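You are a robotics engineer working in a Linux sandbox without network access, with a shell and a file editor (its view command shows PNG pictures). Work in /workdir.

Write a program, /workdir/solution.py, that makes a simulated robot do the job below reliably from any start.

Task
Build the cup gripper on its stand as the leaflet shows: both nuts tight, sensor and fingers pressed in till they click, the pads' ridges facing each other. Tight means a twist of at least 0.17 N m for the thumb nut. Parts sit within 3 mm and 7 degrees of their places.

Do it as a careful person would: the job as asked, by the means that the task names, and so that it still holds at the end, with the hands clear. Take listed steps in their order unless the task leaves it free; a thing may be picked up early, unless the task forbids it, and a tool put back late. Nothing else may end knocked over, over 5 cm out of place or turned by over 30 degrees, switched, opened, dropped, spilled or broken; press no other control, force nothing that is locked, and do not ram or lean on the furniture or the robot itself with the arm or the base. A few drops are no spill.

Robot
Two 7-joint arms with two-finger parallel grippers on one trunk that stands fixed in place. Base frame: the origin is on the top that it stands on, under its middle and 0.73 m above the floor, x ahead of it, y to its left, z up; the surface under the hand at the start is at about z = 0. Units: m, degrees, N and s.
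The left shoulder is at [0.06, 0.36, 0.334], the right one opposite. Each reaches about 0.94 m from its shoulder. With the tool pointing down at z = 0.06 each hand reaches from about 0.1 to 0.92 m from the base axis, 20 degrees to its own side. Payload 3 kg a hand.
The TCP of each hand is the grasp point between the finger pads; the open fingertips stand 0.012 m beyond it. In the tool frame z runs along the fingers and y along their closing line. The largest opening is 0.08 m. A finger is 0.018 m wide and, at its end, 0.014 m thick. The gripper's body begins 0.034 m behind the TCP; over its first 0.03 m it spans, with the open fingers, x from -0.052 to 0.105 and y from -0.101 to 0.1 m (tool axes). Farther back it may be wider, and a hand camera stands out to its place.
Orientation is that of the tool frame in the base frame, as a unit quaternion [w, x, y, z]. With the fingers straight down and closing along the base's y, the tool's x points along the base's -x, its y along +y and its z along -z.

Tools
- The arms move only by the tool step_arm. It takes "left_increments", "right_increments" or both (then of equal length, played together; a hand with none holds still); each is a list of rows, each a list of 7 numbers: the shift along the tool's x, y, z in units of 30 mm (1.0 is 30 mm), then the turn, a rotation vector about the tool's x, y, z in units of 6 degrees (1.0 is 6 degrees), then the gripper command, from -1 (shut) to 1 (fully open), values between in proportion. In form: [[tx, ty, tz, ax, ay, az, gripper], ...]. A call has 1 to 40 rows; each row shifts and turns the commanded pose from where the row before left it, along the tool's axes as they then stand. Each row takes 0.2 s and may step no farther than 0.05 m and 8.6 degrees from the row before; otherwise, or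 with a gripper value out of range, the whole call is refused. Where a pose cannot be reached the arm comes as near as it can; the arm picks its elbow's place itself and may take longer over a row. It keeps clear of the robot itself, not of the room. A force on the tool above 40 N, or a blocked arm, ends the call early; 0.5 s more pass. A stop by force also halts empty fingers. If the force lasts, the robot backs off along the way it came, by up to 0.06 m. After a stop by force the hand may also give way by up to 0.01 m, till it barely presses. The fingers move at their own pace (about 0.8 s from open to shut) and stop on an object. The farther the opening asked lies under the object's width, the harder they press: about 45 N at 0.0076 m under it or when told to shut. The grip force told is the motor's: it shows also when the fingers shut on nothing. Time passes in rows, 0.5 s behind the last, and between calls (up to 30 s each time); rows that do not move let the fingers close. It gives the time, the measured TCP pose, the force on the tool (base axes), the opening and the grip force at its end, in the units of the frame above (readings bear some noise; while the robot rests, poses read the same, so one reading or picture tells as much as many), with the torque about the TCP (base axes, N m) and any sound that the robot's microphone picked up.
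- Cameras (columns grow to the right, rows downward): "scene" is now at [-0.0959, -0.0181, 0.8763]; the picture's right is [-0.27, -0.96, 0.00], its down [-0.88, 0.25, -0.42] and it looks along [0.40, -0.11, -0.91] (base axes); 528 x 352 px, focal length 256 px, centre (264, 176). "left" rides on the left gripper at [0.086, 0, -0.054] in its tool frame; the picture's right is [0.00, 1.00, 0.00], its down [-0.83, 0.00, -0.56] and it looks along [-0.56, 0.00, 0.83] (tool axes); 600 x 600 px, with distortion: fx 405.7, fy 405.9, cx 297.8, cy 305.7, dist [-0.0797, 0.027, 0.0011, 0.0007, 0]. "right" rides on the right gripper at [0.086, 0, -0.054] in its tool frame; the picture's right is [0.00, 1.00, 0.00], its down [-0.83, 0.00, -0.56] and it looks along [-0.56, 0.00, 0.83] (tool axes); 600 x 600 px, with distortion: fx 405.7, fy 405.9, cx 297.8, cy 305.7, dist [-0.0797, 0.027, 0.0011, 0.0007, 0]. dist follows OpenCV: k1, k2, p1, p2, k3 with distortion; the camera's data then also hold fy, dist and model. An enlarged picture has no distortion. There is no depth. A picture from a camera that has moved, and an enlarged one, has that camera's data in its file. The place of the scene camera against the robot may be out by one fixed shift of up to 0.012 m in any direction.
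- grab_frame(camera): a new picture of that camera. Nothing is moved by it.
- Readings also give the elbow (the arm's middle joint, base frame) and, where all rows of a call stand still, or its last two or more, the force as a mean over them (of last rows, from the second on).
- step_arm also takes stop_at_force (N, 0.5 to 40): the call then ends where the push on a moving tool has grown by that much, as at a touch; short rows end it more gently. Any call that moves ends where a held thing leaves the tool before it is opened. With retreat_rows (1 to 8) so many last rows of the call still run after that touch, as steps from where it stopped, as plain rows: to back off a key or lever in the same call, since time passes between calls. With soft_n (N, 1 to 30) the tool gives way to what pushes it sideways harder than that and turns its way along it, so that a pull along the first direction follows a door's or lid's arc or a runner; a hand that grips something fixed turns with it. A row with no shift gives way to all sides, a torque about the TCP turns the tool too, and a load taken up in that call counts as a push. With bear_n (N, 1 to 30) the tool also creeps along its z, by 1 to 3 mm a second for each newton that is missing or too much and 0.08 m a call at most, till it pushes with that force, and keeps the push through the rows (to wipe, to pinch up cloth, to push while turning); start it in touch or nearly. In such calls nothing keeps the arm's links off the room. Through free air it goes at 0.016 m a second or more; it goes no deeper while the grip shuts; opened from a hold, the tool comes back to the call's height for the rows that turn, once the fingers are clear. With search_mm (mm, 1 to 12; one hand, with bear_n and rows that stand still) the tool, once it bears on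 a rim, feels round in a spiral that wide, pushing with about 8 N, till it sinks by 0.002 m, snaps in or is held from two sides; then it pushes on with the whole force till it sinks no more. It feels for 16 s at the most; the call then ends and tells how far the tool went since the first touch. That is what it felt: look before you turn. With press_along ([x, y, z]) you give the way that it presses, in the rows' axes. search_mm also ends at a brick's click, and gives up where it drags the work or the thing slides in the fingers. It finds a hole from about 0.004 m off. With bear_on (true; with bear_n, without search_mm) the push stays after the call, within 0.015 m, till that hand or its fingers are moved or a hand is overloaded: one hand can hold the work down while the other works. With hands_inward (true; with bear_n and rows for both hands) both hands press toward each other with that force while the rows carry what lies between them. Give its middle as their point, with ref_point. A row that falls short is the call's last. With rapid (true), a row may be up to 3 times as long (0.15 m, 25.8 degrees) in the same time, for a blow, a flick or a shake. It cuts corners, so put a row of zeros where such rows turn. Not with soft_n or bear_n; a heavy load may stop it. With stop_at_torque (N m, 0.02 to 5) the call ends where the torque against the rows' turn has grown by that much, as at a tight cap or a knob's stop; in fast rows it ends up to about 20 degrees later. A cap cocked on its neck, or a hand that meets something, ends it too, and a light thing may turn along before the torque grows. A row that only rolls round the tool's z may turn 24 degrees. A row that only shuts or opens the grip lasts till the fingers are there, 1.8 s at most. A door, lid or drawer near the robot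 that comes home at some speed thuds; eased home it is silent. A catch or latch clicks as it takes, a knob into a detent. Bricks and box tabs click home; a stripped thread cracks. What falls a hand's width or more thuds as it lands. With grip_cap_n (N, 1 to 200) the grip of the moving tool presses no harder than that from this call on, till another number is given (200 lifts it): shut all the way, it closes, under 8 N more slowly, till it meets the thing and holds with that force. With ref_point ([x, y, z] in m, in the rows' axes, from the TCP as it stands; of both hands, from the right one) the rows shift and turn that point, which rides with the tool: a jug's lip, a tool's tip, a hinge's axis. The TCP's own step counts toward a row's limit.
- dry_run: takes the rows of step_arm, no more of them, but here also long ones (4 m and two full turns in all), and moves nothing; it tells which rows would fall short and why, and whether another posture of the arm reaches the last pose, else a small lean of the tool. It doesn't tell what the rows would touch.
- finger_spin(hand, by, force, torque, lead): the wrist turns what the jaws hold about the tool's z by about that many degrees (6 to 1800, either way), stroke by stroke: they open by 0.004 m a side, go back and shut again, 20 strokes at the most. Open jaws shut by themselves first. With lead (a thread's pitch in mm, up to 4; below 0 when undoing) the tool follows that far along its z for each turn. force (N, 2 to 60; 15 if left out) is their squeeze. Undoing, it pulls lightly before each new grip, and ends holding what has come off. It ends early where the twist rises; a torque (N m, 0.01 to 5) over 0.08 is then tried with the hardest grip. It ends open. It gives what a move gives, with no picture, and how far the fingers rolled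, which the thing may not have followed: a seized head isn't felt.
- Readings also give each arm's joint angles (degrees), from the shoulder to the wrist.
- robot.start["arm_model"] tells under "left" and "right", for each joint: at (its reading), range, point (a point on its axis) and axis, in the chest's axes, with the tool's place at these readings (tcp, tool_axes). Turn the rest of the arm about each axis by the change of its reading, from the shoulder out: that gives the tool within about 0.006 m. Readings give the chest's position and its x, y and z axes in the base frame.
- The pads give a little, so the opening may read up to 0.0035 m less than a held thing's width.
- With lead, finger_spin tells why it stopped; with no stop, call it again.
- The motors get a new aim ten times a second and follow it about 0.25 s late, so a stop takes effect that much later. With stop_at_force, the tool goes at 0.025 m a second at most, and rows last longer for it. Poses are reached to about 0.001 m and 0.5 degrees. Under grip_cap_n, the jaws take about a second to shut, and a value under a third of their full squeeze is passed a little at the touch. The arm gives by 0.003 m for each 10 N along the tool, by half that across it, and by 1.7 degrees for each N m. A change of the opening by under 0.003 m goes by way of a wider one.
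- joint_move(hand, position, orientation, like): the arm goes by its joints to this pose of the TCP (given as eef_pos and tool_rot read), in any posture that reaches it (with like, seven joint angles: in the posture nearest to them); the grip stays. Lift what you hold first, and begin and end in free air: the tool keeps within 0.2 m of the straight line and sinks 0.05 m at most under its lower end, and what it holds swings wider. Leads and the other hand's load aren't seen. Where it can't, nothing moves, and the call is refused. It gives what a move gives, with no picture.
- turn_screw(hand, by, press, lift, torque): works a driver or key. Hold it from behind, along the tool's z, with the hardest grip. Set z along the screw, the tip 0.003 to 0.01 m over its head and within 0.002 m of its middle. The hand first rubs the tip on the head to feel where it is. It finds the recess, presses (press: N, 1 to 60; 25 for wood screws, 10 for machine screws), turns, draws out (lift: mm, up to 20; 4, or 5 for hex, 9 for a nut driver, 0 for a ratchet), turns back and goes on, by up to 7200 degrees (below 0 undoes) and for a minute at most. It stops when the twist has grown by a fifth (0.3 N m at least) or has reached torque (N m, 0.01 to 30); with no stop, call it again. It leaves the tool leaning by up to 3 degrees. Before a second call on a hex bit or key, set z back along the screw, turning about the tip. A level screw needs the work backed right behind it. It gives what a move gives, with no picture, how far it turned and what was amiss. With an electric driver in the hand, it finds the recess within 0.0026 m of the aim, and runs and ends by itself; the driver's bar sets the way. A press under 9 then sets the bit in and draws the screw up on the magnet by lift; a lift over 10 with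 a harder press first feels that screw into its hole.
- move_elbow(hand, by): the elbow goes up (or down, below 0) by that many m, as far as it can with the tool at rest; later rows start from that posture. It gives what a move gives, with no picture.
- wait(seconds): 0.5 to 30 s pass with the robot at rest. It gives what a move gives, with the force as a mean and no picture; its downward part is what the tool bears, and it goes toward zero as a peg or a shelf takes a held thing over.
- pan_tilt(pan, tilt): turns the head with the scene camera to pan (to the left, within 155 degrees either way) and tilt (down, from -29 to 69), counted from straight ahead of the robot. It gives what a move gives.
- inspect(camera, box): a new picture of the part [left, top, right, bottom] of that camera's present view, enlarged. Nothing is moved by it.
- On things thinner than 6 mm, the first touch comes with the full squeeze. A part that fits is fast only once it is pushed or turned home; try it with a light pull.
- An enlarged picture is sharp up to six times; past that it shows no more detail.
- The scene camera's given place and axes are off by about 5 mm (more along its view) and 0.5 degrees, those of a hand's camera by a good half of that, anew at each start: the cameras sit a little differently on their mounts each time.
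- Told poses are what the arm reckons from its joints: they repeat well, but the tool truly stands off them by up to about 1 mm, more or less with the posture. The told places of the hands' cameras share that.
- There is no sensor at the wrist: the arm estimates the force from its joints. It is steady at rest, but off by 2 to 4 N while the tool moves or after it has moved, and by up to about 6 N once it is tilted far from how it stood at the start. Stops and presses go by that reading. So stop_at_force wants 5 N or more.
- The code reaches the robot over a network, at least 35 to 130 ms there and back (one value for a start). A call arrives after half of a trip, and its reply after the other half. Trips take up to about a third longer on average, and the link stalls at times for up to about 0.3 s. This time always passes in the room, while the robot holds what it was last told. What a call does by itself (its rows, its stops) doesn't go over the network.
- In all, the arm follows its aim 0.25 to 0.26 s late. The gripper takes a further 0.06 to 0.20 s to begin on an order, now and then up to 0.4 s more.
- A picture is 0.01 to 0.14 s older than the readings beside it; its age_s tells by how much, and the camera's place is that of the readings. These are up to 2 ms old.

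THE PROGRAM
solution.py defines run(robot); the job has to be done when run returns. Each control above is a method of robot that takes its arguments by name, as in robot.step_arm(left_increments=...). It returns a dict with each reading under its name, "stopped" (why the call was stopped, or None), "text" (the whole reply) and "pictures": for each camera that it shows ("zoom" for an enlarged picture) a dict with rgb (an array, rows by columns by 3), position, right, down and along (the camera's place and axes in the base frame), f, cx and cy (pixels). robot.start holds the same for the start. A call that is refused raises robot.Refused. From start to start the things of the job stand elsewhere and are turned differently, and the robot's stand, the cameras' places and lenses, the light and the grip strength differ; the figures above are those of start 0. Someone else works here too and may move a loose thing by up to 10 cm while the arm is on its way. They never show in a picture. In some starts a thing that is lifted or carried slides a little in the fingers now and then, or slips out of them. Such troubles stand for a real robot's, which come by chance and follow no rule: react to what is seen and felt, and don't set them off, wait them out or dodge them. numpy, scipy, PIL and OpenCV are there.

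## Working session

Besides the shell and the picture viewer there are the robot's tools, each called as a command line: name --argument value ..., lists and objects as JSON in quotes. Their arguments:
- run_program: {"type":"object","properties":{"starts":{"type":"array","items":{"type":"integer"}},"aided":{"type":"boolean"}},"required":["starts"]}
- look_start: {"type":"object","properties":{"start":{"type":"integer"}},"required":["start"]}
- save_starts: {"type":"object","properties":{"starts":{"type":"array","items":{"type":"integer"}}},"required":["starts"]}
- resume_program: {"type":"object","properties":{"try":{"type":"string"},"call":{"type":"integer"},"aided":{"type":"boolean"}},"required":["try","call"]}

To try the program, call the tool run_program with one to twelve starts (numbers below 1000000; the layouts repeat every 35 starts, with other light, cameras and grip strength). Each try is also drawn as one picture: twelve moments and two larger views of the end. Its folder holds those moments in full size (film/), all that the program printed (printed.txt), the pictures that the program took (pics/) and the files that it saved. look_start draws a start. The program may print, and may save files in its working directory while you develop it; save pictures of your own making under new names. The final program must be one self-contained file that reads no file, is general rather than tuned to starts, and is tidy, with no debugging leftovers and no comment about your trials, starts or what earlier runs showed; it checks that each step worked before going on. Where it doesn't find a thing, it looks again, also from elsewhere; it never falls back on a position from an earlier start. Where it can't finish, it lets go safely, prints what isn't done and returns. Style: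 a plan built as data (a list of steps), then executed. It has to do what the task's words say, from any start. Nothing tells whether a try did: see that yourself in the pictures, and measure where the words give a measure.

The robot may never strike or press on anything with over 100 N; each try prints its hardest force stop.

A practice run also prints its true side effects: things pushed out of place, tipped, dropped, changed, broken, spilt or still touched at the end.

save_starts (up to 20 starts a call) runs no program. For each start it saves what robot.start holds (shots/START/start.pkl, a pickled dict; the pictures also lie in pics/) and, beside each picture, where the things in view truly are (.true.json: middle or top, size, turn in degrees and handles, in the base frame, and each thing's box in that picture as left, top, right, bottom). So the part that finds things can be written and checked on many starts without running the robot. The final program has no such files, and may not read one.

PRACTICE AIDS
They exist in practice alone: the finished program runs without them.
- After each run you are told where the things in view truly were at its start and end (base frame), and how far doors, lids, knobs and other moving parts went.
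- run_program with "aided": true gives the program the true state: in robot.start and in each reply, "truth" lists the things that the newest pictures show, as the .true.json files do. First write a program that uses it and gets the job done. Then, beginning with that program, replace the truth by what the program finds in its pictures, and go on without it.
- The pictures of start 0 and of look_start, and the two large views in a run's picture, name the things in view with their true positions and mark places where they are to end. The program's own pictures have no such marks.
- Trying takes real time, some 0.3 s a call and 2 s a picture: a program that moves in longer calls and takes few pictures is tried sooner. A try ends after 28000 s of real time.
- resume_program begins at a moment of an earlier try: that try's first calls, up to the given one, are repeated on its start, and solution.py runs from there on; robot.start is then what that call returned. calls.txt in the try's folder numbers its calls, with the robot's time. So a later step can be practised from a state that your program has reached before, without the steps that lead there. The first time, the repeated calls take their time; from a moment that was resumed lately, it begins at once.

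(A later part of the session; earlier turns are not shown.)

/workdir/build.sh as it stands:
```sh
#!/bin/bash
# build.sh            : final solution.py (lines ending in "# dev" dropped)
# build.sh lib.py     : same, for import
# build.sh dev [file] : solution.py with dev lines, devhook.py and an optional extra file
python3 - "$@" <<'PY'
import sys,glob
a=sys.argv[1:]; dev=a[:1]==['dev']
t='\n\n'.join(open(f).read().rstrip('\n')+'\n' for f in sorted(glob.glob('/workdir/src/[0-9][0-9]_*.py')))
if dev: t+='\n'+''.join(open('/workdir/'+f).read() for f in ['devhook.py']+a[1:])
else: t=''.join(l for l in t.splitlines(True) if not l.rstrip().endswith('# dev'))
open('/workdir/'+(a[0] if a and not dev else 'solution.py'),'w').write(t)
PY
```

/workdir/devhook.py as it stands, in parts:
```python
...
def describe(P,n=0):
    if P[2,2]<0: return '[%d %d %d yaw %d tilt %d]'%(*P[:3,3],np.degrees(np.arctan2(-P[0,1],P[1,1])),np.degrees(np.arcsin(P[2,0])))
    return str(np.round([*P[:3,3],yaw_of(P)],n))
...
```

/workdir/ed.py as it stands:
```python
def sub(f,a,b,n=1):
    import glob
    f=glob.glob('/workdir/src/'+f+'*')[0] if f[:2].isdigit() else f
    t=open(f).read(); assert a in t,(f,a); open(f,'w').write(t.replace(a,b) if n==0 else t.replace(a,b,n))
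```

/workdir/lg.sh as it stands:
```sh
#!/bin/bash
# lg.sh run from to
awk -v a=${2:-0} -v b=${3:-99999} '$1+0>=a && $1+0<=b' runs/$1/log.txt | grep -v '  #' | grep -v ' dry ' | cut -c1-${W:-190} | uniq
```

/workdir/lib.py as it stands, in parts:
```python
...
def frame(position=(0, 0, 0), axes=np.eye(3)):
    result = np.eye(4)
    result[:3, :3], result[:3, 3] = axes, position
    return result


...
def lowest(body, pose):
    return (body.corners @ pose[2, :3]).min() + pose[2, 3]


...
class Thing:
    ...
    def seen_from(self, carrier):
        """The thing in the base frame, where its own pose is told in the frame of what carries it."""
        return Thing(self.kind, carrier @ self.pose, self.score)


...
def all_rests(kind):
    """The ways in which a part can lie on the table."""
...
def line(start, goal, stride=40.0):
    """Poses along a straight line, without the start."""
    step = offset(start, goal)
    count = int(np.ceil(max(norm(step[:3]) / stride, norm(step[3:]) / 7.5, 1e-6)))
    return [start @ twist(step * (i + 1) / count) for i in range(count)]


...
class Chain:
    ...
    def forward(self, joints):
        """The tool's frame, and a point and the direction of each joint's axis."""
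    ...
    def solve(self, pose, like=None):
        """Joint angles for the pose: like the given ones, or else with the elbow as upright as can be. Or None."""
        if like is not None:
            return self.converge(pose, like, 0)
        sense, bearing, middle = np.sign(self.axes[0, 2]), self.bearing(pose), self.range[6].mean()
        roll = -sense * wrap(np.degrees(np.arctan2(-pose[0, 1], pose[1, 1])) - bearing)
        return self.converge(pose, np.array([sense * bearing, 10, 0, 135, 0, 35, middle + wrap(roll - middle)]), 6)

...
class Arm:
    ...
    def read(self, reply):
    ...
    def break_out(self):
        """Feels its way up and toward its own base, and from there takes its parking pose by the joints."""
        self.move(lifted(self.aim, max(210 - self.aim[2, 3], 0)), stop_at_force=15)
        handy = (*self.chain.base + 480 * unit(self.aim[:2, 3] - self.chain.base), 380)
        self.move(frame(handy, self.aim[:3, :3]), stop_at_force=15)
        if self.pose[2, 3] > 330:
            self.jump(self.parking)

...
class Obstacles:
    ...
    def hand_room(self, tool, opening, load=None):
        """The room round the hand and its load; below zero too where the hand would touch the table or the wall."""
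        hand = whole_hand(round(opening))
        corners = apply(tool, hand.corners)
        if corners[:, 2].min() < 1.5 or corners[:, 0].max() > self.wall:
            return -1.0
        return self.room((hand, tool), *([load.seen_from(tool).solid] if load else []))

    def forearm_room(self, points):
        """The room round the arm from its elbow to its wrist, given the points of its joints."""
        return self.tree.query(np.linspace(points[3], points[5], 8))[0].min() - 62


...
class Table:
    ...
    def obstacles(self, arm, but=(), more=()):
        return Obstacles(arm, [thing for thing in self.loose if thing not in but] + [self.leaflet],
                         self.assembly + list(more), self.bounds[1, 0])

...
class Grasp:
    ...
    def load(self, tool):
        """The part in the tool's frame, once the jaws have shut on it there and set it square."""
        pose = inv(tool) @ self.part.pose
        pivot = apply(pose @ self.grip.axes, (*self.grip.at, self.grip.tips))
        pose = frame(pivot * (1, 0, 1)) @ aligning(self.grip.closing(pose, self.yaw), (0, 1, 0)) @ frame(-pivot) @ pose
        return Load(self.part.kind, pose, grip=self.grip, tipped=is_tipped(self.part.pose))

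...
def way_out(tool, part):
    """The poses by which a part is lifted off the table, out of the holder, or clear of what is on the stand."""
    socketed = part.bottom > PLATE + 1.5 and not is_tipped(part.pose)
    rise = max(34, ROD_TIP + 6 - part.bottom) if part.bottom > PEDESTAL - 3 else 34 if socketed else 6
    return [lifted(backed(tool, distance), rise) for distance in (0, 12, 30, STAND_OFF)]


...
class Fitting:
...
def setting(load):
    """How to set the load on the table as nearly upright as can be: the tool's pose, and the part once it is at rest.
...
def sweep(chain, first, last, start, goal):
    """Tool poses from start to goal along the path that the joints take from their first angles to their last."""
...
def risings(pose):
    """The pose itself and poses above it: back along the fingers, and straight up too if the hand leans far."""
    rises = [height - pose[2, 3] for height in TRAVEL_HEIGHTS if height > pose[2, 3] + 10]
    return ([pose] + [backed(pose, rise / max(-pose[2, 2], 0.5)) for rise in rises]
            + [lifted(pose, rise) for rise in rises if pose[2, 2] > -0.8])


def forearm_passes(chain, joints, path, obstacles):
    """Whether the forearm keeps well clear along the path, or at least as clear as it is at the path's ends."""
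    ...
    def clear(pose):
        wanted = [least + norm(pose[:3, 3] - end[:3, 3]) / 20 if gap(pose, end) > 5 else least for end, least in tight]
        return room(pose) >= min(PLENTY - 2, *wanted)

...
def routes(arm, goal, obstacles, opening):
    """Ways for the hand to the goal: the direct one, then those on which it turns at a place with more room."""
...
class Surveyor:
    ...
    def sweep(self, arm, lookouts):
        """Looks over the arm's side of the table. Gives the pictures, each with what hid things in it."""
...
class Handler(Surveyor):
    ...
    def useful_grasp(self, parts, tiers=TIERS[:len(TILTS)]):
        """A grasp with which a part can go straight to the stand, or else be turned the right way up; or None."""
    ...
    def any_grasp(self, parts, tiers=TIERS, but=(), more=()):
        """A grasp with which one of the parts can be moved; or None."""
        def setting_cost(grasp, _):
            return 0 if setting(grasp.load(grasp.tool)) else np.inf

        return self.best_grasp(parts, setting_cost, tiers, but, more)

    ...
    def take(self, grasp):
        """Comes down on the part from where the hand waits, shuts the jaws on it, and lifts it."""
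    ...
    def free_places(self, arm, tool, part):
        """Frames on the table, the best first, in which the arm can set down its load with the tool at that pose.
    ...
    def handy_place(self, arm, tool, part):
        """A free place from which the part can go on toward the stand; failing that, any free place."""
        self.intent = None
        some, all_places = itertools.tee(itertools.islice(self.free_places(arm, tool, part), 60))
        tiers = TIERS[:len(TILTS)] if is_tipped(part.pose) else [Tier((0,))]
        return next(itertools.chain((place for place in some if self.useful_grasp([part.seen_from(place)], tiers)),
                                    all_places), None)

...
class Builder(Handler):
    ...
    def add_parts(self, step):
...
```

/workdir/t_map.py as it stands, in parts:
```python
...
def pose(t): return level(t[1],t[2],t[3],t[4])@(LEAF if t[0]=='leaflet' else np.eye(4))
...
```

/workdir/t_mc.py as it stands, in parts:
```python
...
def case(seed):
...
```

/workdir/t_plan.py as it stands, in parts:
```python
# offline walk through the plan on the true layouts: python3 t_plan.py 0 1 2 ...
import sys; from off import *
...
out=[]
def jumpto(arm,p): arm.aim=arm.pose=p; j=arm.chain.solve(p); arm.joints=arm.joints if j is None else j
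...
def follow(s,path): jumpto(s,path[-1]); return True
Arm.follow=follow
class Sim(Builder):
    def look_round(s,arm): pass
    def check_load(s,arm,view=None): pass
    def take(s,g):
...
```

```bash
cd /workdir && export OMP_NUM_THREADS=1 && python3 - <<'E'
t=open('t_plan.py').read()
t=t.replace("Arm.follow=follow\n","Arm.follow=follow\ndef break_out(s): out.append('BREAKOUT '+describe(s.aim)+str(s.joints)); jumpto(s,s.parking)\nArm.break_out=break_out\n")
open('t_plan.py','w').write(t)
E
grep -B1 -m1 Traceback /tmp/mc1.txt | cut -c1-100; grep -B1 -m1 Traceback /tmp/mc2.txt | cut -c1-100; tail -n1 /tmp/mc1.txt /tmp/mc2.txt | cut -c1-80; cat /tmp/mc1.txt /tmp/mc2.txt | grep '!' | cut -c1-250 | head -20
```

```text
ok   2196 L4 rail stand at(496,130) rel(79,-133) up[1.  0.  0.1] 0s PUT rail(486,130)l t0 s0->(500,3
Traceback (most recent call last):
==> /tmp/mc1.txt <==
AttributeError: 'types.SimpleNamespace' object has no attribute 'Refused'

==> /tmp/mc2.txt <==
ok   2341 L13 sensor origin at(398,-311) rel(-259,-37) up[0. 0. 1.] 0s 
FAIL 2061 L7 pinion stand+plate at(339,-84) rel(-35,18) up[-0.7 -0.7  0. ] 6s !pinion: no way to take the part was found | no way to take the part was found
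FAIL 2085 L21 nut origin at(278,-42) rel(-89,80) up[-0.7  0.1  0.7] 50s nut(284,-41)r t45 s0 | !thumb nuts: no place was found for the nut | no place was found for the nut
```

```bash
cd /workdir && export OMP_NUM_THREADS=1 && (timeout 300 python3 t_mc.py 2343 2520 1 > /tmp/mc2.txt 2>&1 &); timeout 100 python3 t_mc.py - 2198 2200 | cut -c1-400; cat > t_a.py <<'E'
from t_mc import *
b,st,t,name=case(2085); print(name); T=b.table
print(t.pose, lowest(t.shape,t.pose), describe(T.stand))
for r in all_rests('nut'): print(r[2])
g=b.useful_grasp([t]); print(g and describe(g.tool))
g=g or b.any_grasp([t]); L=g.load(g.tool); w=setting(L); print(describe(g.tool),describe(w[0]),w[1].pose[2])
b.take(g); t0=time.time()
P=list(itertools.islice(b.free_places(g.arm,*w),60)); print(len(P),time.time()-t0)
E
timeout 150 python3 t_a.py
```

```text
ok   2198 L3 slide origin at(-6,-131) rel(-232,367) up[-0.2  0.  -1. ] 5s slide(-35,-118)r t50 s15 | BREAKOUT [-75 -158 73 yaw -131 tilt 50][141.64   3.16   7.33 170.33 -74.87  51.82  -8.11] | PUT slide(-35,-118)r t50 s15->(290,-240) z0.0 | PUT slide(307,-208)l t12 s0->(290,-240) z1.0
ok   2200 L0 stop origin at(450,132) rel(280,-88) up[-1.  0.  0.] 0s PUT stop(439,128)l t12 s0->(470,120) z1.0
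2085 L21 nut origin at(278,-42) rel(-89,80) up[-0.7  0.1  0.7]
[[ -0.66   0.34  -0.67 284.22]
 [ -0.29  -0.94  -0.19 -41.45]
 [ -0.69   0.07   0.72   4.85]
 [  0.     0.     0.     1.  ]] 0.0 [360.  46.   0.  90.]
[-1.    0.1   0.   11.49]
[-0.  0. -1. 16.]
[-0.69  0.07  0.72  4.85]
[0. 0. 1. 0.]
[270 -45 19 yaw -159 tilt 44]
[270 -45 19 yaw -159 tilt 44] [0 0 20 yaw 0 tilt 1] [ 0. -0.  1.  0.]
60 1.4662456512451172
```

```bash
cd /workdir && export OMP_NUM_THREADS=1 && cat >> t_a.py <<'E'
a=g.arm; O=T.obstacles(a); print(a.name,describe(a.aim),a.joints,'room',O.hand_room(a.aim,a.width,a.load))
print('park',[len(p) for p in itertools.islice(routes(a,a.parking,O,a.width),2)])
pl=b.handy_place(a,*w); print(describe(pl)); tool=pl@w[0]; goal=way_out(tool,w[1].seen_from(pl))[-1]; print(describe(goal),O.hand_room(goal,a.width,a.load))
t0=time.time(); print('goal',[len(p) for p in itertools.islice(routes(a,goal,O,a.width),2)],time.time()-t0)
b,st,t,name=case(2085); out.clear()
try: b.add_parts(st)
except Setback as e: print(e)
print(out)
E
timeout 250 python3 t_a.py | tail -5
```

```text
[ 290.  240.    0. -160.]
[288 239 96 yaw -159 tilt 0] 12.0
goal [] 1.488905906677246
no place was found for the nut
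['nut(284,-41)r t45 s0', '!thumb nuts: no place was found for the nut']
```

```bash
cd /workdir && export OMP_NUM_THREADS=1 && cat > t_a.py <<'E'
from t_mc import *
b,st,t,name=case(2085); T=b.table
g=b.useful_grasp([t]); L=g.load(g.tool); w=setting(L); b.take(g)
a=g.arm; O=T.obstacles(a); print(a.name,describe(a.aim),a.joints,'room',O.hand_room(a.aim,a.width,a.load))
print('park',[len(p) for p in itertools.islice(routes(a,a.parking,O,a.width),2)])
pl=b.handy_place(a,*w); tool=pl@w[0]; goal=way_out(tool,w[1].seen_from(pl))[-1]; print(describe(goal),a.chain.solve(goal))
room=lambda p:O.hand_room(p,a.width,a.load)
for up in risings(a.aim):
    f=a.chain.solve(up,a.joints); print('up',describe(up),f,min(map(room,line(a.aim,up,20))))
for ov in risings(goal): print('over',describe(ov),a.chain.solve(ov),room(ov))
up=risings(a.aim)[-2]; ov=risings(goal)[-2]; f=a.chain.solve(up,a.joints); l=a.chain.solve(ov)
path=line(a.aim,up,20)+sweep(a.chain,f,l,up,ov)+line(ov,goal,20); print([round(room(p)) for p in path[::2]], forearm_passes(a.chain,a.joints,path,O))
j=a.joints
for p in path[::3]:
    s=a.chain.solve(p,j); j=j if s is None else s; print(describe(p),s,round(O.forearm_room(a.chain.forward(j)[1])))
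E
timeout 250 python3 t_a.py | cut -c1-200 | head -60
```

```text
right [223 -62 75 yaw -159 tilt 44] [  77.32    4.7    -7.18  164.01 -119.77   37.99  -13.53] room 12.0
park [58]
[288 239 96 yaw -159 tilt 0] [  69.32   34.14   -0.1   106.86   -1.14   38.34 -130.04]
up [223 -62 75 yaw -159 tilt 44] [  77.32    4.7    -7.18  164.01 -119.77   37.99  -13.53] 12.0
up [209 -67 90 yaw -159 tilt 44] [  78.37   -0.25   -6.37  166.9  -115.23   37.94  -17.19] 12.0
up [153 -88 150 yaw -159 tilt 44] None 2.712020413326087
up [87 -112 220 yaw -159 tilt 44] None -7.7363714691809236
up [31 -133 280 yaw -159 tilt 44] None -7.736371469180952
up [-24 -153 340 yaw -159 tilt 44] [156.18 -51.14  -8.36 162.47 -38.61 101.09 -43.62] -7.7363714691809236
up [223 -62 90 yaw -159 tilt 44] [  77.05    0.85   -7.64  165.3  -117.55   37.05  -17.4 ] 12.0
up [223 -62 150 yaw -159 tilt 44] [  75.8   -15.12   -8.96  170.12 -105.4    34.44  -35.96] 12.0
up [223 -62 220 yaw -159 tilt 44] None 12.0
up [223 -62 280 yaw -159 tilt 44] None 12.0
up [223 -62 340 yaw -159 tilt 44] [ 95.92 -56.78 -19.74 169.58 -68.02  61.21 -84.83] 12.0
over [288 239 96 yaw -159 tilt 0] [  69.32   34.14   -0.1   106.86   -1.14   38.34 -130.04] 12.0
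over [287 239 150 yaw -159 tilt 0] [  69.37   28.45   -0.06  107.12   -1.06   43.77 -130.09] 12.0
over [286 238 220 yaw -159 tilt 0] [  69.46   22.18   -0.04  105.51   -0.96   51.66 -130.15] 12.0
over [285 238 280 yaw -159 tilt 0] [  69.54   18.03   -0.03  102.33   -0.88   58.98 -130.2 ] 12.0
over [284 238 340 yaw -159 tilt 0] [  69.62   15.18   -0.02   97.41   -0.83   66.76 -130.24] 12.0Traceback (most recent call last):
  File "/workdir/t_a.py", line 12, in <module>
    path=line(a.aim,up,20)+sweep(a.chain,f,l,up,ov)+line(ov,goal,20); print([round(room(p)) for p in path[::2]], forearm_passes(a.chain,a.joints,path,O))
                           ~~~~~^^^^^^^^^^^^^^^^^^^
  File "<string>", line 1662, in sweep
TypeError: unsupported operand type(s) for -: 'float' and 'NoneType'
```

```bash
cd /workdir && export OMP_NUM_THREADS=1 && cat /tmp/mc2.txt | cut -c1-4 | sort | uniq -c; grep -h '^FAIL\|^SLOW\|BREAK' /tmp/mc2.txt | cut -c1-250; cat > e3.py <<'E'
from ed import sub
sub('60','''    for stations in [[goal]] + [[frame(hub, arm.aim[:3, :3]), frame(hub, goal[:3, :3]), goal] for hub in hubs]:
''','''    detours = [[frame(hub, arm.aim[:3, :3]), frame(hub, goal[:3, :3])] for hub in hubs] + [[arm.parking]]
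    for stations in [[goal]] + [detour + [goal] for detour in detours]:
''')
E
python3 e3.py; ./build.sh lib.py; timeout 200 python3 t_mc.py - 2085 2198 | cut -c1-300; python3 t_tidy.py 1 | tail; timeout 200 python3 t_plan.py 11 13 | cut -c1-400
```

```text
      1 FAIL
     40 ok  
FAIL 2383 L23 rail stand at(447,22) rel(-130,-89) up[0. 1. 0.] 21s PUT rail(444,12)l t0 s0->(320,-360) z0.0 | PUT rail(317,-369)l t0 s0->(320,-360) z0.0 | PUT rail(317,-369)l t0 s0->(320,-360) z0.0 | PUT rail(317,-369)l t0 s0->(320,-360) z0.0 | PUT r
ok   2085 L21 nut origin at(278,-42) rel(-89,80) up[-0.7  0.1  0.7] 1s nut(284,-41)r t45 s0
ok   2198 L3 slide origin at(-6,-131) rel(-232,367) up[-0.2  0.  -1. ] 6s slide(-35,-118)r t50 s15 | BREAKOUT [-75 -158 73 yaw -131 tilt 50][141.64   3.16   7.33 170.33 -74.87  51.82  -8.11] | PUT slide(-35,-118)r t50 s15->(290,-240) z0.0 | PUT slide(307,-208)l t12 s0->(290,-240) z1.0
unused top run
unused attr stray 954
unused local limbs eye
unused local limbs spacing
2624 lines; >120: 0 max 120
11 25s PUT slide(298,-136)l t0 s0->(440,150) z1.0 | PUT cover(535,31)l t0 s0->(470,120) z1.0 | pad(202,-350)r t45 s0 | PUT pad(202,-350)r t45 s0->(290,-240) z1.0
13 14s PUT pad(528,-165)l t0 s0->(500,-240) z1.0 | PUT pad(408,-183)r t12 s0->(470,-240) z1.0
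```

```bash
cd /workdir && ./build.sh dev x.py && rm -rf src_v10 && cp -r src src_v10 && tail -2 solution.py && free -m | head -2; du -sh runs; df -h /workdir | tail -1
```

```text
    finally: trace('end',DEV['calls'])
DEV.update(fast=False,keep=False,most=40)
               total        used        free      shared  buff/cache   available
Mem:            3984         467        3355          13         425        3517
7.8G	runs
/dev/vda        252G  9.4G   72G  12% /
```

run_program --starts '[396,398,404,406,408,409,410,415]'

```text
start 396: the program ran to its end; ended at 1640 s after 1298 calls; force stops 0; side effects: none; picture: runs/035_start396/film.png
truly, at the start (base frame, m): adapter disc middle [0.248, 0.323, 0.006], turned -139.0 degrees; light ring middle [0.165, 0.103, 0.005], turned -143.0 degrees; motor block middle [0.364, 0.34, 0.024], turned -79.0 degrees; rail housing middle [0.3, 0.179, 0.009], turned -89.0 degrees; cover plate middle [0.535, 0.031, 0.005], turned 111.0 degrees; pinion middle [0.546, 0.261, 0.005], turned 33.0 degrees; toothed slide middle [0.27, -0.155, 0.011], turned 33.0 degrees; cup pad middle [0.219, -0.003, 0.017], turned 46.0 degrees; toothed slide middle [0.499, -0.102, 0.011], turned 107.0 degrees; cup pad middle [0.199, -0.35, 0.017], turned -6.0 degrees; gripper finger middle [0.476, -0.319, 0.048], turned -81.0 degrees; gripper finger middle [0.495, -0.442, 0.048], turned -81.0 degrees; cup sensor middle [0.387, -0.351, 0.016], turned -28.0 degrees; leaflet middle [0.691, 0.028, 0.133], turned -89.0 degrees; parts holder middle [0.485, -0.381, 0.012], turned -81.0 degrees; notebook middle [0.66, 0.42, 0.007], turned -78.0 degrees
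truly, at the end (base frame, m): adapter disc middle [0.36, -0.051, 0.034], turned -89.0 degrees; light ring middle [0.359, -0.05, 0.045], turned -90.0 degrees; motor block middle [0.361, -0.05, 0.074], turned 90.0 degrees; rail housing middle [0.361, -0.05, 0.089], turned -90.0 degrees; cover plate middle [0.361, -0.049, 0.103], turned 90.0 degrees; pinion middle [0.361, -0.05, 0.093], turned 21.0 degrees; toothed slide middle [0.36, -0.065, 0.099], turned -90.0 degrees; end stop middle [0.361, -0.122, 0.099], turned 90.0 degrees; cup pad middle [0.362, -0.003, 0.155], turned 90.0 degrees; toothed slide middle [0.361, -0.034, 0.099], turned 90.0 degrees; end stop middle [0.361, 0.023, 0.099], turned -91.0 degrees; cup pad middle [0.36, -0.096, 0.155], turned -91.0 degrees; thumb nut middle [0.36, -0.07, 0.116], turned -16.0 degrees; gripper finger middle [0.36, -0.099, 0.132], turned -91.0 degrees; thumb nut middle [0.36, -0.03, 0.116], turned -14.0 degrees; gripper finger middle [0.361, 0.0, 0.132], turned -90.0 degrees
toothed slides: the slide is not between the fingers
thumb nuts: the nut slipped out
fingers: the right hand was stopped on its way
The cup gripper is built.

start 398: the program ran to its end; ended at 1264 s after 982 calls; force stops 0; side effects: none; picture: runs/035_start398/film.png
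truly, at the start (base frame, m): adapter disc middle [0.253, -0.125, 0.006], turned -149.0 degrees; light ring middle [0.495, -0.003, 0.005], turned 106.0 degrees; motor block middle [0.208, 0.039, 0.024], turned 33.0 degrees; rail housing middle [0.334, 0.137, 0.009], turned 119.0 degrees; cover plate middle [0.306, 0.298, 0.005], turned 142.0 degrees; toothed slide middle [0.062, -0.156, 0.011], turned 9.0 degrees; cup pad middle [0.406, -0.186, 0.017], turned 43.0 degrees; toothed slide middle [0.491, -0.249, 0.011], turned 175.0 degrees; end stop middle [0.573, 0.203, 0.011], turned -89.0 degrees; cup pad middle [0.528, -0.17, 0.017], turned 76.0 degrees; gripper finger middle [0.339, -0.186, 0.048], turned -90.0 degrees; thumb nut middle [0.505, -0.523, 0.008], turned 157.0 degrees; gripper finger middle [0.339, -0.31, 0.048], turned -90.0 degrees; leaflet middle [0.68, -0.063, 0.133], turned -91.0 degrees
truly, at the end (base frame, m): adapter disc middle [0.36, -0.049, 0.034], turned -90.0 degrees; light ring middle [0.36, -0.049, 0.045], turned -90.0 degrees; motor block middle [0.36, -0.049, 0.074], turned 90.0 degrees; rail housing middle [0.361, -0.05, 0.089], turned 90.0 degrees; cover plate middle [0.361, -0.05, 0.103], turned 90.0 degrees; toothed slide middle [0.361, -0.066, 0.098], turned -90.0 degrees; end stop middle [0.361, -0.122, 0.098], turned -90.0 degrees; cup pad middle [0.362, -0.096, 0.155], turned -90.0 degrees; toothed slide middle [0.361, -0.035, 0.098], turned 90.0 degrees; end stop middle [0.361, 0.022, 0.099], turned -89.0 degrees; cup pad middle [0.362, -0.004, 0.155], turned 90.0 degrees; thumb nut middle [0.36, -0.03, 0.116], turned -82.0 degrees; gripper finger middle [0.361, -0.1, 0.132], turned -90.0 degrees; thumb nut middle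 [0.36, -0.07, 0.116], turned 125.0 degrees; gripper finger middle [0.361, -0.001, 0.132], turned 90.0 degrees; cup sensor middle [0.361, -0.05, 0.116], turned -118.0 degrees
The cup gripper is built.

start 404: the program ran to its end; ended at 1467 s after 1098 calls; force stops 0; side effects: none; picture: runs/035_start404/film.png
truly, at the start (base frame, m): adapter disc middle [0.186, 0.066, 0.006], turned 127.0 degrees; motor block middle [0.503, 0.273, 0.024], turned -167.0 degrees; rail housing middle [0.398, 0.33, 0.009], turned -83.0 degrees; cover plate middle [0.165, 0.224, 0.005], turned 61.0 degrees; toothed slide middle [0.23, -0.049, 0.011], turned -96.0 degrees; end stop middle [0.445, 0.025, 0.011], turned -140.0 degrees; cup pad middle [0.323, -0.222, 0.017], turned 131.0 degrees; toothed slide middle [0.408, -0.091, 0.011], turned -146.0 degrees; end stop middle [0.512, 0.409, 0.011], turned -169.0 degrees; cup pad middle [0.538, -0.275, 0.017], turned 98.0 degrees; thumb nut middle [0.284, -0.166, 0.008], turned 23.0 degrees; gripper finger middle [0.436, -0.181, 0.048], turned -82.0 degrees; thumb nut middle [0.488, -0.101, 0.008], turned 121.0 degrees; gripper finger middle [0.454, -0.303, 0.048], turned -82.0 degrees; leaflet middle [0.7, 0.093, 0.133], turned -88.0 degrees; parts holder middle [0.445, -0.242, 0.012], turned -82.0 degrees
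truly, at the end (base frame, m): adapter disc middle [0.36, 0.051, 0.034], turned -90.0 degrees; light ring middle [0.359, 0.05, 0.045], turned 90.0 degrees; motor block middle [0.36, 0.049, 0.074], turned 90.0 degrees; rail housing middle [0.36, 0.05, 0.089], turned -90.0 degrees; cover plate middle [0.36, 0.05, 0.103], turned 90.0 degrees; toothed slide middle [0.36, 0.035, 0.099], turned -91.0 degrees; end stop middle [0.36, 0.123, 0.099], turned 90.0 degrees; cup pad middle [0.36, 0.004, 0.155], turned -90.0 degrees; toothed slide middle [0.361, 0.067, 0.099], turned 90.0 degrees; end stop middle [0.359, -0.022, 0.099], turned 90.0 degrees; cup pad middle [0.361, 0.098, 0.155], turned 89.0 degrees; thumb nut middle [0.36, 0.07, 0.116], turned 36.0 degrees; gripper finger middle [0.361, 0.101, 0.132], turned -91.0 degrees; thumb nut middle [0.36, 0.03, 0.116], turned -103.0 degrees; gripper finger middle [0.36, 0.001, 0.132], turned -89.0 degrees; cup sensor middle [0.36, 0.05, 0.117], turned -139.0 degrees
The cup gripper is built.

start 406: the program ran to its end; ended at 1677 s after 1260 calls; force stops 0; side effects: none; picture: runs/035_start406/film.png
truly, at the start (base frame, m): adapter disc middle [0.15, 0.183, 0.006], turned 50.0 degrees; light ring middle [0.599, 0.349, 0.005], turned -94.0 degrees; motor block middle [0.273, 0.338, 0.024], turned 60.0 degrees; rail housing middle [0.36, 0.225, 0.009], turned -86.0 degrees; cover plate middle [0.517, 0.229, 0.005], turned -33.0 degrees; pinion middle [0.434, 0.275, 0.005], turned -11.0 degrees; toothed slide middle [0.101, -0.161, 0.011], turned 75.0 degrees; end stop middle [0.058, 0.191, 0.011], turned -120.0 degrees; cup pad middle [0.152, -0.05, 0.017], turned -115.0 degrees;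 toothed slide middle [0.621, -0.25, 0.011], turned 164.0 degrees; end stop middle [0.632, 0.281, 0.011], turned -160.0 degrees; cup pad middle [0.336, -0.203, 0.017], turned 103.0 degrees; thumb nut middle [0.429, 0.176, 0.008], turned 29.0 degrees; gripper finger middle [0.461, -0.183, 0.048], turned -90.0 degrees; thumb nut middle [0.28, -0.014, 0.008], turned 21.0 degrees; gripper finger middle [0.461, -0.307, 0.048], turned -90.0 degrees
truly, at the end (base frame, m): adapter disc middle [0.36, 0.05, 0.034], turned 91.0 degrees; light ring middle [0.36, 0.05, 0.045], turned 90.0 degrees; motor block middle [0.36, 0.05, 0.074], turned -89.0 degrees; rail housing middle [0.36, 0.05, 0.089], turned -90.0 degrees; cover plate middle [0.361, 0.05, 0.103], turned -90.0 degrees; pinion middle [0.36, 0.05, 0.093], turned -11.0 degrees; toothed slide middle [0.36, 0.066, 0.099], turned 90.0 degrees; end stop middle [0.36, -0.021, 0.099], turned -91.0 degrees; cup pad middle [0.36, 0.097, 0.155], turned 91.0 degrees; toothed slide middle [0.36, 0.034, 0.099], turned -90.0 degrees; end stop middle [0.36, 0.121, 0.099], turned -91.0 degrees; cup pad middle [0.36, 0.003, 0.155], turned -90.0 degrees; thumb nut middle [0.36, 0.03, 0.116], turned 175.0 degrees; gripper finger middle [0.36, 0.1, 0.132], turned -90.0 degrees; thumb nut middle [0.36, 0.07, 0.116], turned 32.0 degrees; gripper finger middle [0.36, 0.0, 0.132], turned -90.0 degrees
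adapter disc: the disc is not between the fingers
motor block: the right hand was stopped on its way
motor block: the motor did not come up
end stops: the stop does not show in its seat
The cup gripper is built.

start 408: the program ran to its end; ended at 1168 s after 857 calls; force stops 0; side effects: none; picture: runs/035_start408/film.png
truly, at the start (base frame, m): adapter disc middle [0.379, 0.036, 0.006], turned -55.0 degrees; light ring middle [0.199, 0.255, 0.005], turned 108.0 degrees; motor block middle [0.248, 0.616, 0.024], turned -70.0 degrees; rail housing middle [0.377, 0.324, 0.009], turned 76.0 degrees; cover plate middle [0.372, 0.493, 0.005], turned -142.0 degrees; toothed slide middle [0.328, -0.084, 0.011], turned 28.0 degrees; end stop middle [0.423, 0.588, 0.011], turned -131.0 degrees; cup pad middle [0.472, -0.301, 0.017], turned 143.0 degrees; toothed slide middle [0.137, -0.208, 0.011], turned 33.0 degrees; end stop middle [0.479, 0.18, 0.011], turned 110.0 degrees; cup pad middle [0.319, -0.202, 0.017], turned -93.0 degrees; thumb nut middle [0.183, 0.1, 0.008], turned 154.0 degrees; gripper finger middle [0.48, -0.075, 0.048], turned -96.0 degrees; thumb nut middle [0.521, 0.108, 0.008], turned -54.0 degrees; gripper finger middle [0.467, -0.198, 0.048], turned -96.0 degrees; parts holder middle [0.473, -0.137, 0.012], turned -96.0 degrees
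truly, at the end (base frame, m): motor block middle [0.36, 0.15, 0.074], turned -90.0 degrees; rail housing middle [0.36, 0.151, 0.089], turned -90.0 degrees; cover plate middle [0.372, 0.493, 0.005], turned -142.0 degrees; toothed slide middle [0.359, 0.135, 0.099], turned -90.0 degrees; end stop middle [0.535, 0.123, 0.011], turned 58.0 degrees; cup pad middle [0.472, -0.301, 0.017], turned 143.0 degrees; toothed slide middle [0.36, 0.167, 0.099], turned 90.0 degrees; end stop middle [0.36, 0.079, 0.099], turned 89.0 degrees; cup pad middle [0.319, -0.202, 0.017], turned -93.0 degrees; gripper finger middle [0.48, -0.075, 0.048], turned -96.0 degrees; thumb nut middle [0.521, 0.108, 0.008], turned -54.0 degrees; gripper finger middle [0.467, -0.198, 0.048], turned -96.0 degrees
toothed slides: the slide slipped out
end stops: the left hand was stopped on its way
end stops: the stop is not between the fingers
end stops: the stop slipped out
end stops: no way to take the part was found
end stops: no way to take the part was found
end stops: no way to take the part was found
end stops: no way to take the part was found
end stops: no way to take the part was found
end stops: no way to take the part was found
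end stops: no way to take the part was found
Stopped at end stops: no stop is to be seen. Not done: end stops, cover plate, thumb nuts, checking the nuts, cup sensor, fingers, cup pads, setting the slides.

start 409: the program ran to its end; ended at 1553 s after 1158 calls; force stops 0; side effects: none; picture: runs/035_start409/film.png
truly, at the start (base frame, m): adapter disc middle [0.089, 0.155, 0.006], turned 80.0 degrees; motor block middle [0.462, 0.462, 0.024], turned -64.0 degrees; rail housing middle [0.326, 0.372, 0.009], turned -95.0 degrees; cover plate middle [0.39, 0.558, 0.005], turned 176.0 degrees; pinion middle [0.391, 0.395, 0.005], turned -109.0 degrees; toothed slide middle [0.169, -0.247, 0.011], turned -41.0 degrees; end stop middle [0.435, 0.039, 0.011], turned -162.0 degrees; cup pad middle [0.24, 0.175, 0.017], turned -22.0 degrees; toothed slide middle [0.16, -0.102, 0.011], turned 34.0 degrees; end stop middle [0.381, 0.232, 0.011], turned -16.0 degrees; cup pad middle [0.519, -0.213, 0.017], turned -38.0 degrees; gripper finger middle [0.341, 0.018, 0.048], turned -79.0 degrees; thumb nut middle [0.432, 0.304, 0.008], turned 2.0 degrees; gripper finger middle [0.364, -0.104, 0.048], turned -79.0 degrees; leaflet middle [0.647, 0.088, 0.133], turned -96.0 degrees; parts holder middle [0.353, -0.043, 0.012], turned -79.0 degrees
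truly, at the end (base frame, m): adapter disc middle [0.36, 0.15, 0.034], turned -90.0 degrees; light ring middle [0.36, 0.149, 0.045], turned -90.0 degrees; motor block middle [0.359, 0.15, 0.074], turned -90.0 degrees; rail housing middle [0.36, 0.15, 0.089], turned -90.0 degrees; cover plate middle [0.361, 0.15, 0.103], turned 90.0 degrees; pinion middle [0.359, 0.15, 0.093], turned -83.0 degrees; toothed slide middle [0.361, 0.165, 0.099], turned 90.0 degrees; end stop middle [0.36, 0.223, 0.099], turned 89.0 degrees; cup pad middle [0.361, 0.196, 0.155], turned 90.0 degrees; toothed slide middle [0.361, 0.135, 0.099], turned -90.0 degrees; end stop middle [0.36, 0.079, 0.099], turned -90.0 degrees; cup pad middle [0.361, 0.104, 0.155], turned -90.0 degrees; thumb nut middle [0.36, 0.17, 0.116], turned -149.0 degrees; gripper finger middle [0.361, 0.199, 0.132], turned -90.0 degrees; thumb nut middle [0.36, 0.13, 0.116], turned 139.0 degrees; gripper finger middle [0.36, 0.101, 0.132], turned -90.0 degrees
end stops: the stop is not between the fingers
The cup gripper is built.

start 410: the program ran to its end; ended at 1551 s after 1100 calls; force stops 1, the hardest at 40 N; side effects: none; picture: runs/035_start410/film.png
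truly, at the start (base frame, m): adapter disc middle [0.439, 0.378, 0.006], turned 91.0 degrees; light ring middle [0.26, -0.099, 0.005], turned -81.0 degrees; motor block middle [0.084, 0.157, 0.024], turned 41.0 degrees; rail housing middle [0.148, -0.09, 0.009], turned -75.0 degrees; cover plate middle [0.337, 0.181, 0.005], turned -96.0 degrees; toothed slide middle [0.258, 0.035, 0.011], turned 116.0 degrees; cup pad middle [0.23, -0.178, 0.017], turned 93.0 degrees; toothed slide middle [0.506, 0.069, 0.011], turned -31.0 degrees; end stop middle [0.523, 0.168, 0.011], turned -99.0 degrees; cup pad middle [0.359, -0.297, 0.017], turned -112.0 degrees; gripper finger middle [0.445, -0.225, 0.048], turned -94.0 degrees; gripper finger middle [0.436, -0.349, 0.048], turned -94.0 degrees; cup sensor middle [0.522, -0.417, 0.016], turned 85.0 degrees; parts holder middle [0.44, -0.287, 0.012], turned -94.0 degrees; leaflet middle [0.7, 0.026, 0.133], turned -91.0 degrees; notebook middle [0.66, 0.42, 0.007], turned -78.0 degrees
truly, at the end (base frame, m): adapter disc middle [0.36, -0.05, 0.034], turned -89.0 degrees; light ring middle [0.36, -0.05, 0.045], turned -90.0 degrees; motor block middle [0.359, -0.05, 0.074], turned 90.0 degrees; rail housing middle [0.359, -0.05, 0.089], turned 90.0 degrees; cover plate middle [0.36, -0.05, 0.103], turned -90.0 degrees; toothed slide middle [0.36, -0.035, 0.099], turned 90.0 degrees; end stop middle [0.36, 0.021, 0.099], turned 89.0 degrees; cup pad middle [0.36, -0.004, 0.155], turned 90.0 degrees; toothed slide middle [0.36, -0.065, 0.099], turned -90.0 degrees; end stop middle [0.359, -0.122, 0.099], turned -90.0 degrees; cup pad middle [0.36, -0.096, 0.155], turned -91.0 degrees; thumb nut middle [0.36, -0.07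, 0.116], turned -121.0 degrees; gripper finger middle [0.36, -0.001, 0.132], turned -90.0 degrees; thumb nut middle [0.36, -0.03, 0.116], turned 44.0 degrees; gripper finger middle [0.36, -0.099, 0.132], turned -91.0 degrees; cup sensor middle [0.36, -0.05, 0.117], turned 86.0 degrees
end stops: the stop slipped out
end stops: the right hand was stopped on its way
end stops: the right hand was stopped on its way
The cup gripper is built.

start 415: the program ran to its end; ended at 1368 s after 1050 calls; force stops 0; side effects: none; picture: runs/035_start415/film.png
truly, at the start (base frame, m): adapter disc middle [0.308, 0.254, 0.006], turned -82.0 degrees; light ring middle [0.266, 0.509, 0.005], turned -91.0 degrees; motor block middle [0.486, 0.2, 0.024], turned 109.0 degrees; rail housing middle [0.262, 0.088, 0.009], turned -79.0 degrees; cover plate middle [0.62, 0.355, 0.005], turned -180.0 degrees; toothed slide middle [0.301, -0.194, 0.011], turned -169.0 degrees; cup pad middle [0.31, -0.272, 0.017], turned -143.0 degrees; toothed slide middle [0.283, -0.099, 0.011], turned -113.0 degrees; cup pad middle [0.19, -0.081, 0.017], turned 120.0 degrees; thumb nut middle [0.476, 0.051, 0.008], turned 124.0 degrees; gripper finger middle [0.483, -0.162, 0.048], turned -94.0 degrees; gripper finger middle [0.473, -0.285, 0.048], turned -94.0 degrees; cup sensor middle [0.535, 0.02, 0.016], turned -126.0 degrees; leaflet middle [0.678, 0.064, 0.133], turned -86.0 degrees; parts holder middle [0.478, -0.224, 0.012], turned -94.0 degrees
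truly, at the end (base frame, m): adapter disc middle [0.36, 0.05, 0.034], turned -90.0 degrees; light ring middle [0.36, 0.05, 0.045], turned -90.0 degrees; motor block middle [0.36, 0.049, 0.074], turned -90.0 degrees; rail housing middle [0.361, 0.049, 0.089], turned -90.0 degrees; cover plate middle [0.36, 0.05, 0.103], turned -90.0 degrees; toothed slide middle [0.36, 0.035, 0.099], turned -90.0 degrees; end stop middle [0.361, -0.023, 0.099], turned -91.0 degrees; cup pad middle [0.361, 0.004, 0.155], turned -90.0 degrees; toothed slide middle [0.361, 0.065, 0.099], turned 90.0 degrees; end stop middle [0.36, 0.122, 0.099], turned -89.0 degrees; cup pad middle [0.36, 0.097, 0.155], turned 90.0 degrees; thumb nut middle [0.36, 0.03, 0.116], turned -43.0 degrees; gripper finger middle [0.361, 0.099, 0.132], turned -90.0 degrees; thumb nut middle [0.36, 0.07, 0.116], turned -139.0 degrees; gripper finger middle [0.361, 0.001, 0.132], turned -90.0 degrees; cup sensor middle [0.36, 0.05, 0.117], turned 144.0 degrees
end stops: the stop does not show in its seat
cover plate: the cover did not come up
The cup gripper is built.
```

```bash
cd /workdir; ./lg.sh 035_start408 600 1000 | grep -v '  load\|miss\|entered' | cut -c1-170 | head -60; grep -n 'locate' runs/035_start408/log.txt | tail -8 | cut -c1-100
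```

```text
 615   close 0.54 [-0.05 -0.36  0.32 -0.29 -0.22 -0.05] 0.75
 618   took shut [ 1.07 -0.01 -0.52  0.01 -3.02  0.03] w 23.8 bias [-0.01  0.1   0.02  0.49  0.02  0.05] 0.45
 622   put slide(230,-123,90|0.60) [0.05 0.   1.   0.63] [230 -124 29 yaw 0 tilt 57]
 637 == checkpoint slide call 438
 637 grasp left slide(230,-123,90|0.60) [230 -124 25 yaw 90 tilt 0] 0 52.0 72
 656   close 0.8 [-0.14  0.07  0.36  0.    0.    0.03] 0.87
 659   took shut [ 0.12 -0.03 -0.02 -0.   -0.   -0.12] w 38.1 bias [ 0.15 -0.02 -0.11 -0.09 -0.05 -0.  ] 0.85
 663   fitting [ 50.   0.  88. 180.] 0.0 41
 675   sight rail [360.86 150.45  -0.38  90.03] off seat [-0.37 -0.39 -0.04] 0.69
 679   lowered [ 0.04 -0.08  0.79] [ 1.2  1.4 -0.9]
 680 == checkpoint lowered call 469
 685   seat [-0.74  0.08  0.55 -0.02 -0.11  0.17] 0.73 stand [360.67 150.32  -0.19  89.98]
 685 == checkpoint stop call 474
 685 grasp left stop(423,588,48|0.90) [421 586 24 yaw -131 tilt 0] 0 34.0 55
 697   close 1.0 [-0.05 -0.1   0.03  0.    0.    0.16] 0.96
 700   took shut [ 1.1   0.03  0.01  0.   -0.   -0.18] w 19.7 bias [-0.61  0.02  0.33  0.05  0.31 -0.03] 0.81
 704   fitting [-72.   0.  88. 180.] 0.0 2
 707    EXTRA step_arm {'heard': 'thud'}
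 707    stop left stopped in row 10 (left hand): the held thing left the tool; the commanded pose is now the measured one [284.77  84.95   3.38   0.05   0.6   22.59]
 707 SETBACK the left hand was stopped on its way
 731   located stop(471,371,59|0.11) [  0.68   0.71   0.19 127.83] 3 [500.37 362.84   0.   500.37 362.84 135.  ] 6
 757   located stop(469,505,56|0.94) [-0. -0.  1.  0.] 3 [475.37 508.94   0.   417.77 476.78 135.  ] 4
 757 == checkpoint stop call 530
 757 grasp left stop(469,505,56|2.00) [471 508 24 yaw 56 tilt 0] 0 34.0 56
 771   close 1.0 [-0.13 -0.    0.21 -0.    0.    0.01] 0.09
 771 SETBACK the stop is not between the fingers
 793   located stop(417,602,46|0.46) [-0.   1.   0.  10.2] 3 [469.65 505.72   0.   469.65 505.72 135.  ] 3
 822   located stop(425,594,-132|0.94) [-0. -0.  1.  0.] 3 [430.9  597.12   0.   370.64 566.84 135.  ] 3
 822 == checkpoint stop call 578
 822 grasp left stop(425,594,-132|2.00) [426 596 24 yaw 47 tilt 0] 0 34.0 56
 836   close 1.0 [-0.2  -0.12 -0.4   0.   -0.   -0.1 ] 0.96
 839   took shut [ 0.16 -0.01  0.    0.   -0.    0.22] w 19.7 bias [ 0.48  0.01  0.17  0.08 -0.53 -0.  ] 0.87
 842   fitting [-72.   0.  88.   0.] 0.0 2
 848    EXTRA step_arm {'heard': 'thud'}
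 848 SETBACK the stop slipped out
 871   located stop(480,179,111|0.34) [0. 0. 1. 0.] 3 [415.16  77.47   0.   415.16  77.47 135.  ] 4
 889   located stop(535,123,59|0.71) [-0.  0.  1.  0.] 3 [535.76 111.15   0.   446.34 170.6  135.  ] 4
 889 == checkpoint stop call 630
 889 grasp left stop(483,176,-161|0.53) [480 175 26 yaw -161 tilt 12] 0 34.0 102
 909   close 0.99 [-0.13 -0.06 -0.15  0.   -0.    0.48] 0.95
 911   took shut [-0.17 -0.23  0.01  0.    0.   -1.16] w 11.3 bias [ 0.01  0.39  0.29  0.46 -0.06  0.03] 0.91
 915   put stop(350,-60,-71|0.60) [-0. -0.  1.  0.] [349 -60 18 yaw -160 tilt 12]
 929 == checkpoint stop call 659
 929 grasp left stop(350,-60,-71|0.60) [350 -62 24 yaw -71 tilt 0] 0 34.0 59
 943   close 0.98 [-0.36  0.16 -0.65 -0.   -0.    0.03] 0.85
 945   took shut [-0.98 -0.07  0.01  0.   -0.    0.03] w 19.7 bias [ 0.67  0.02  0.39  0.02 -0.24  0.  ] 0.93
 949   fitting [-72.   0.  88.   0.] 0.0 2
 956   sight rail [360.94 150.46  -0.08  89.94] off seat [-0.52 -0.36 -0.18] 0.93
 962   lowered [ 0.39 -0.08  0.73] [-1.1 -0.4  0.8]
 963 == checkpoint lowered call 690
 967   seat [ 1.01  0.06 -0.26 -0.03  0.05 -0.56] 0.94 stand [360.69 150.62  -0.06  90.02]
 967 == checkpoint stop call 695
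 967 SETBACK no way to take the part was found
 975 == checkpoint stop call 698
 996 == checkpoint stop call 722
 996 SETBACK no way to take the part was found
 996 == checkpoint stop call 722
603: 871   located stop(480,179,111|0.34) [0. 0. 1. 0.] 3 [415.16  77.47   0.   415.16  77.47 135.  
604: 871    # o153_locate_stop
605: 871    # o154_locate_stop
606: 871    # o155_locate_stop
613: 889   located stop(535,123,59|0.71) [-0.  0.  1.  0.] 3 [535.76 111.15   0.   446.34 170.6  135
614: 889    # o156_locate_stop
615: 889    # o157_locate_stop
616: 889    # o158_locate_stop
```

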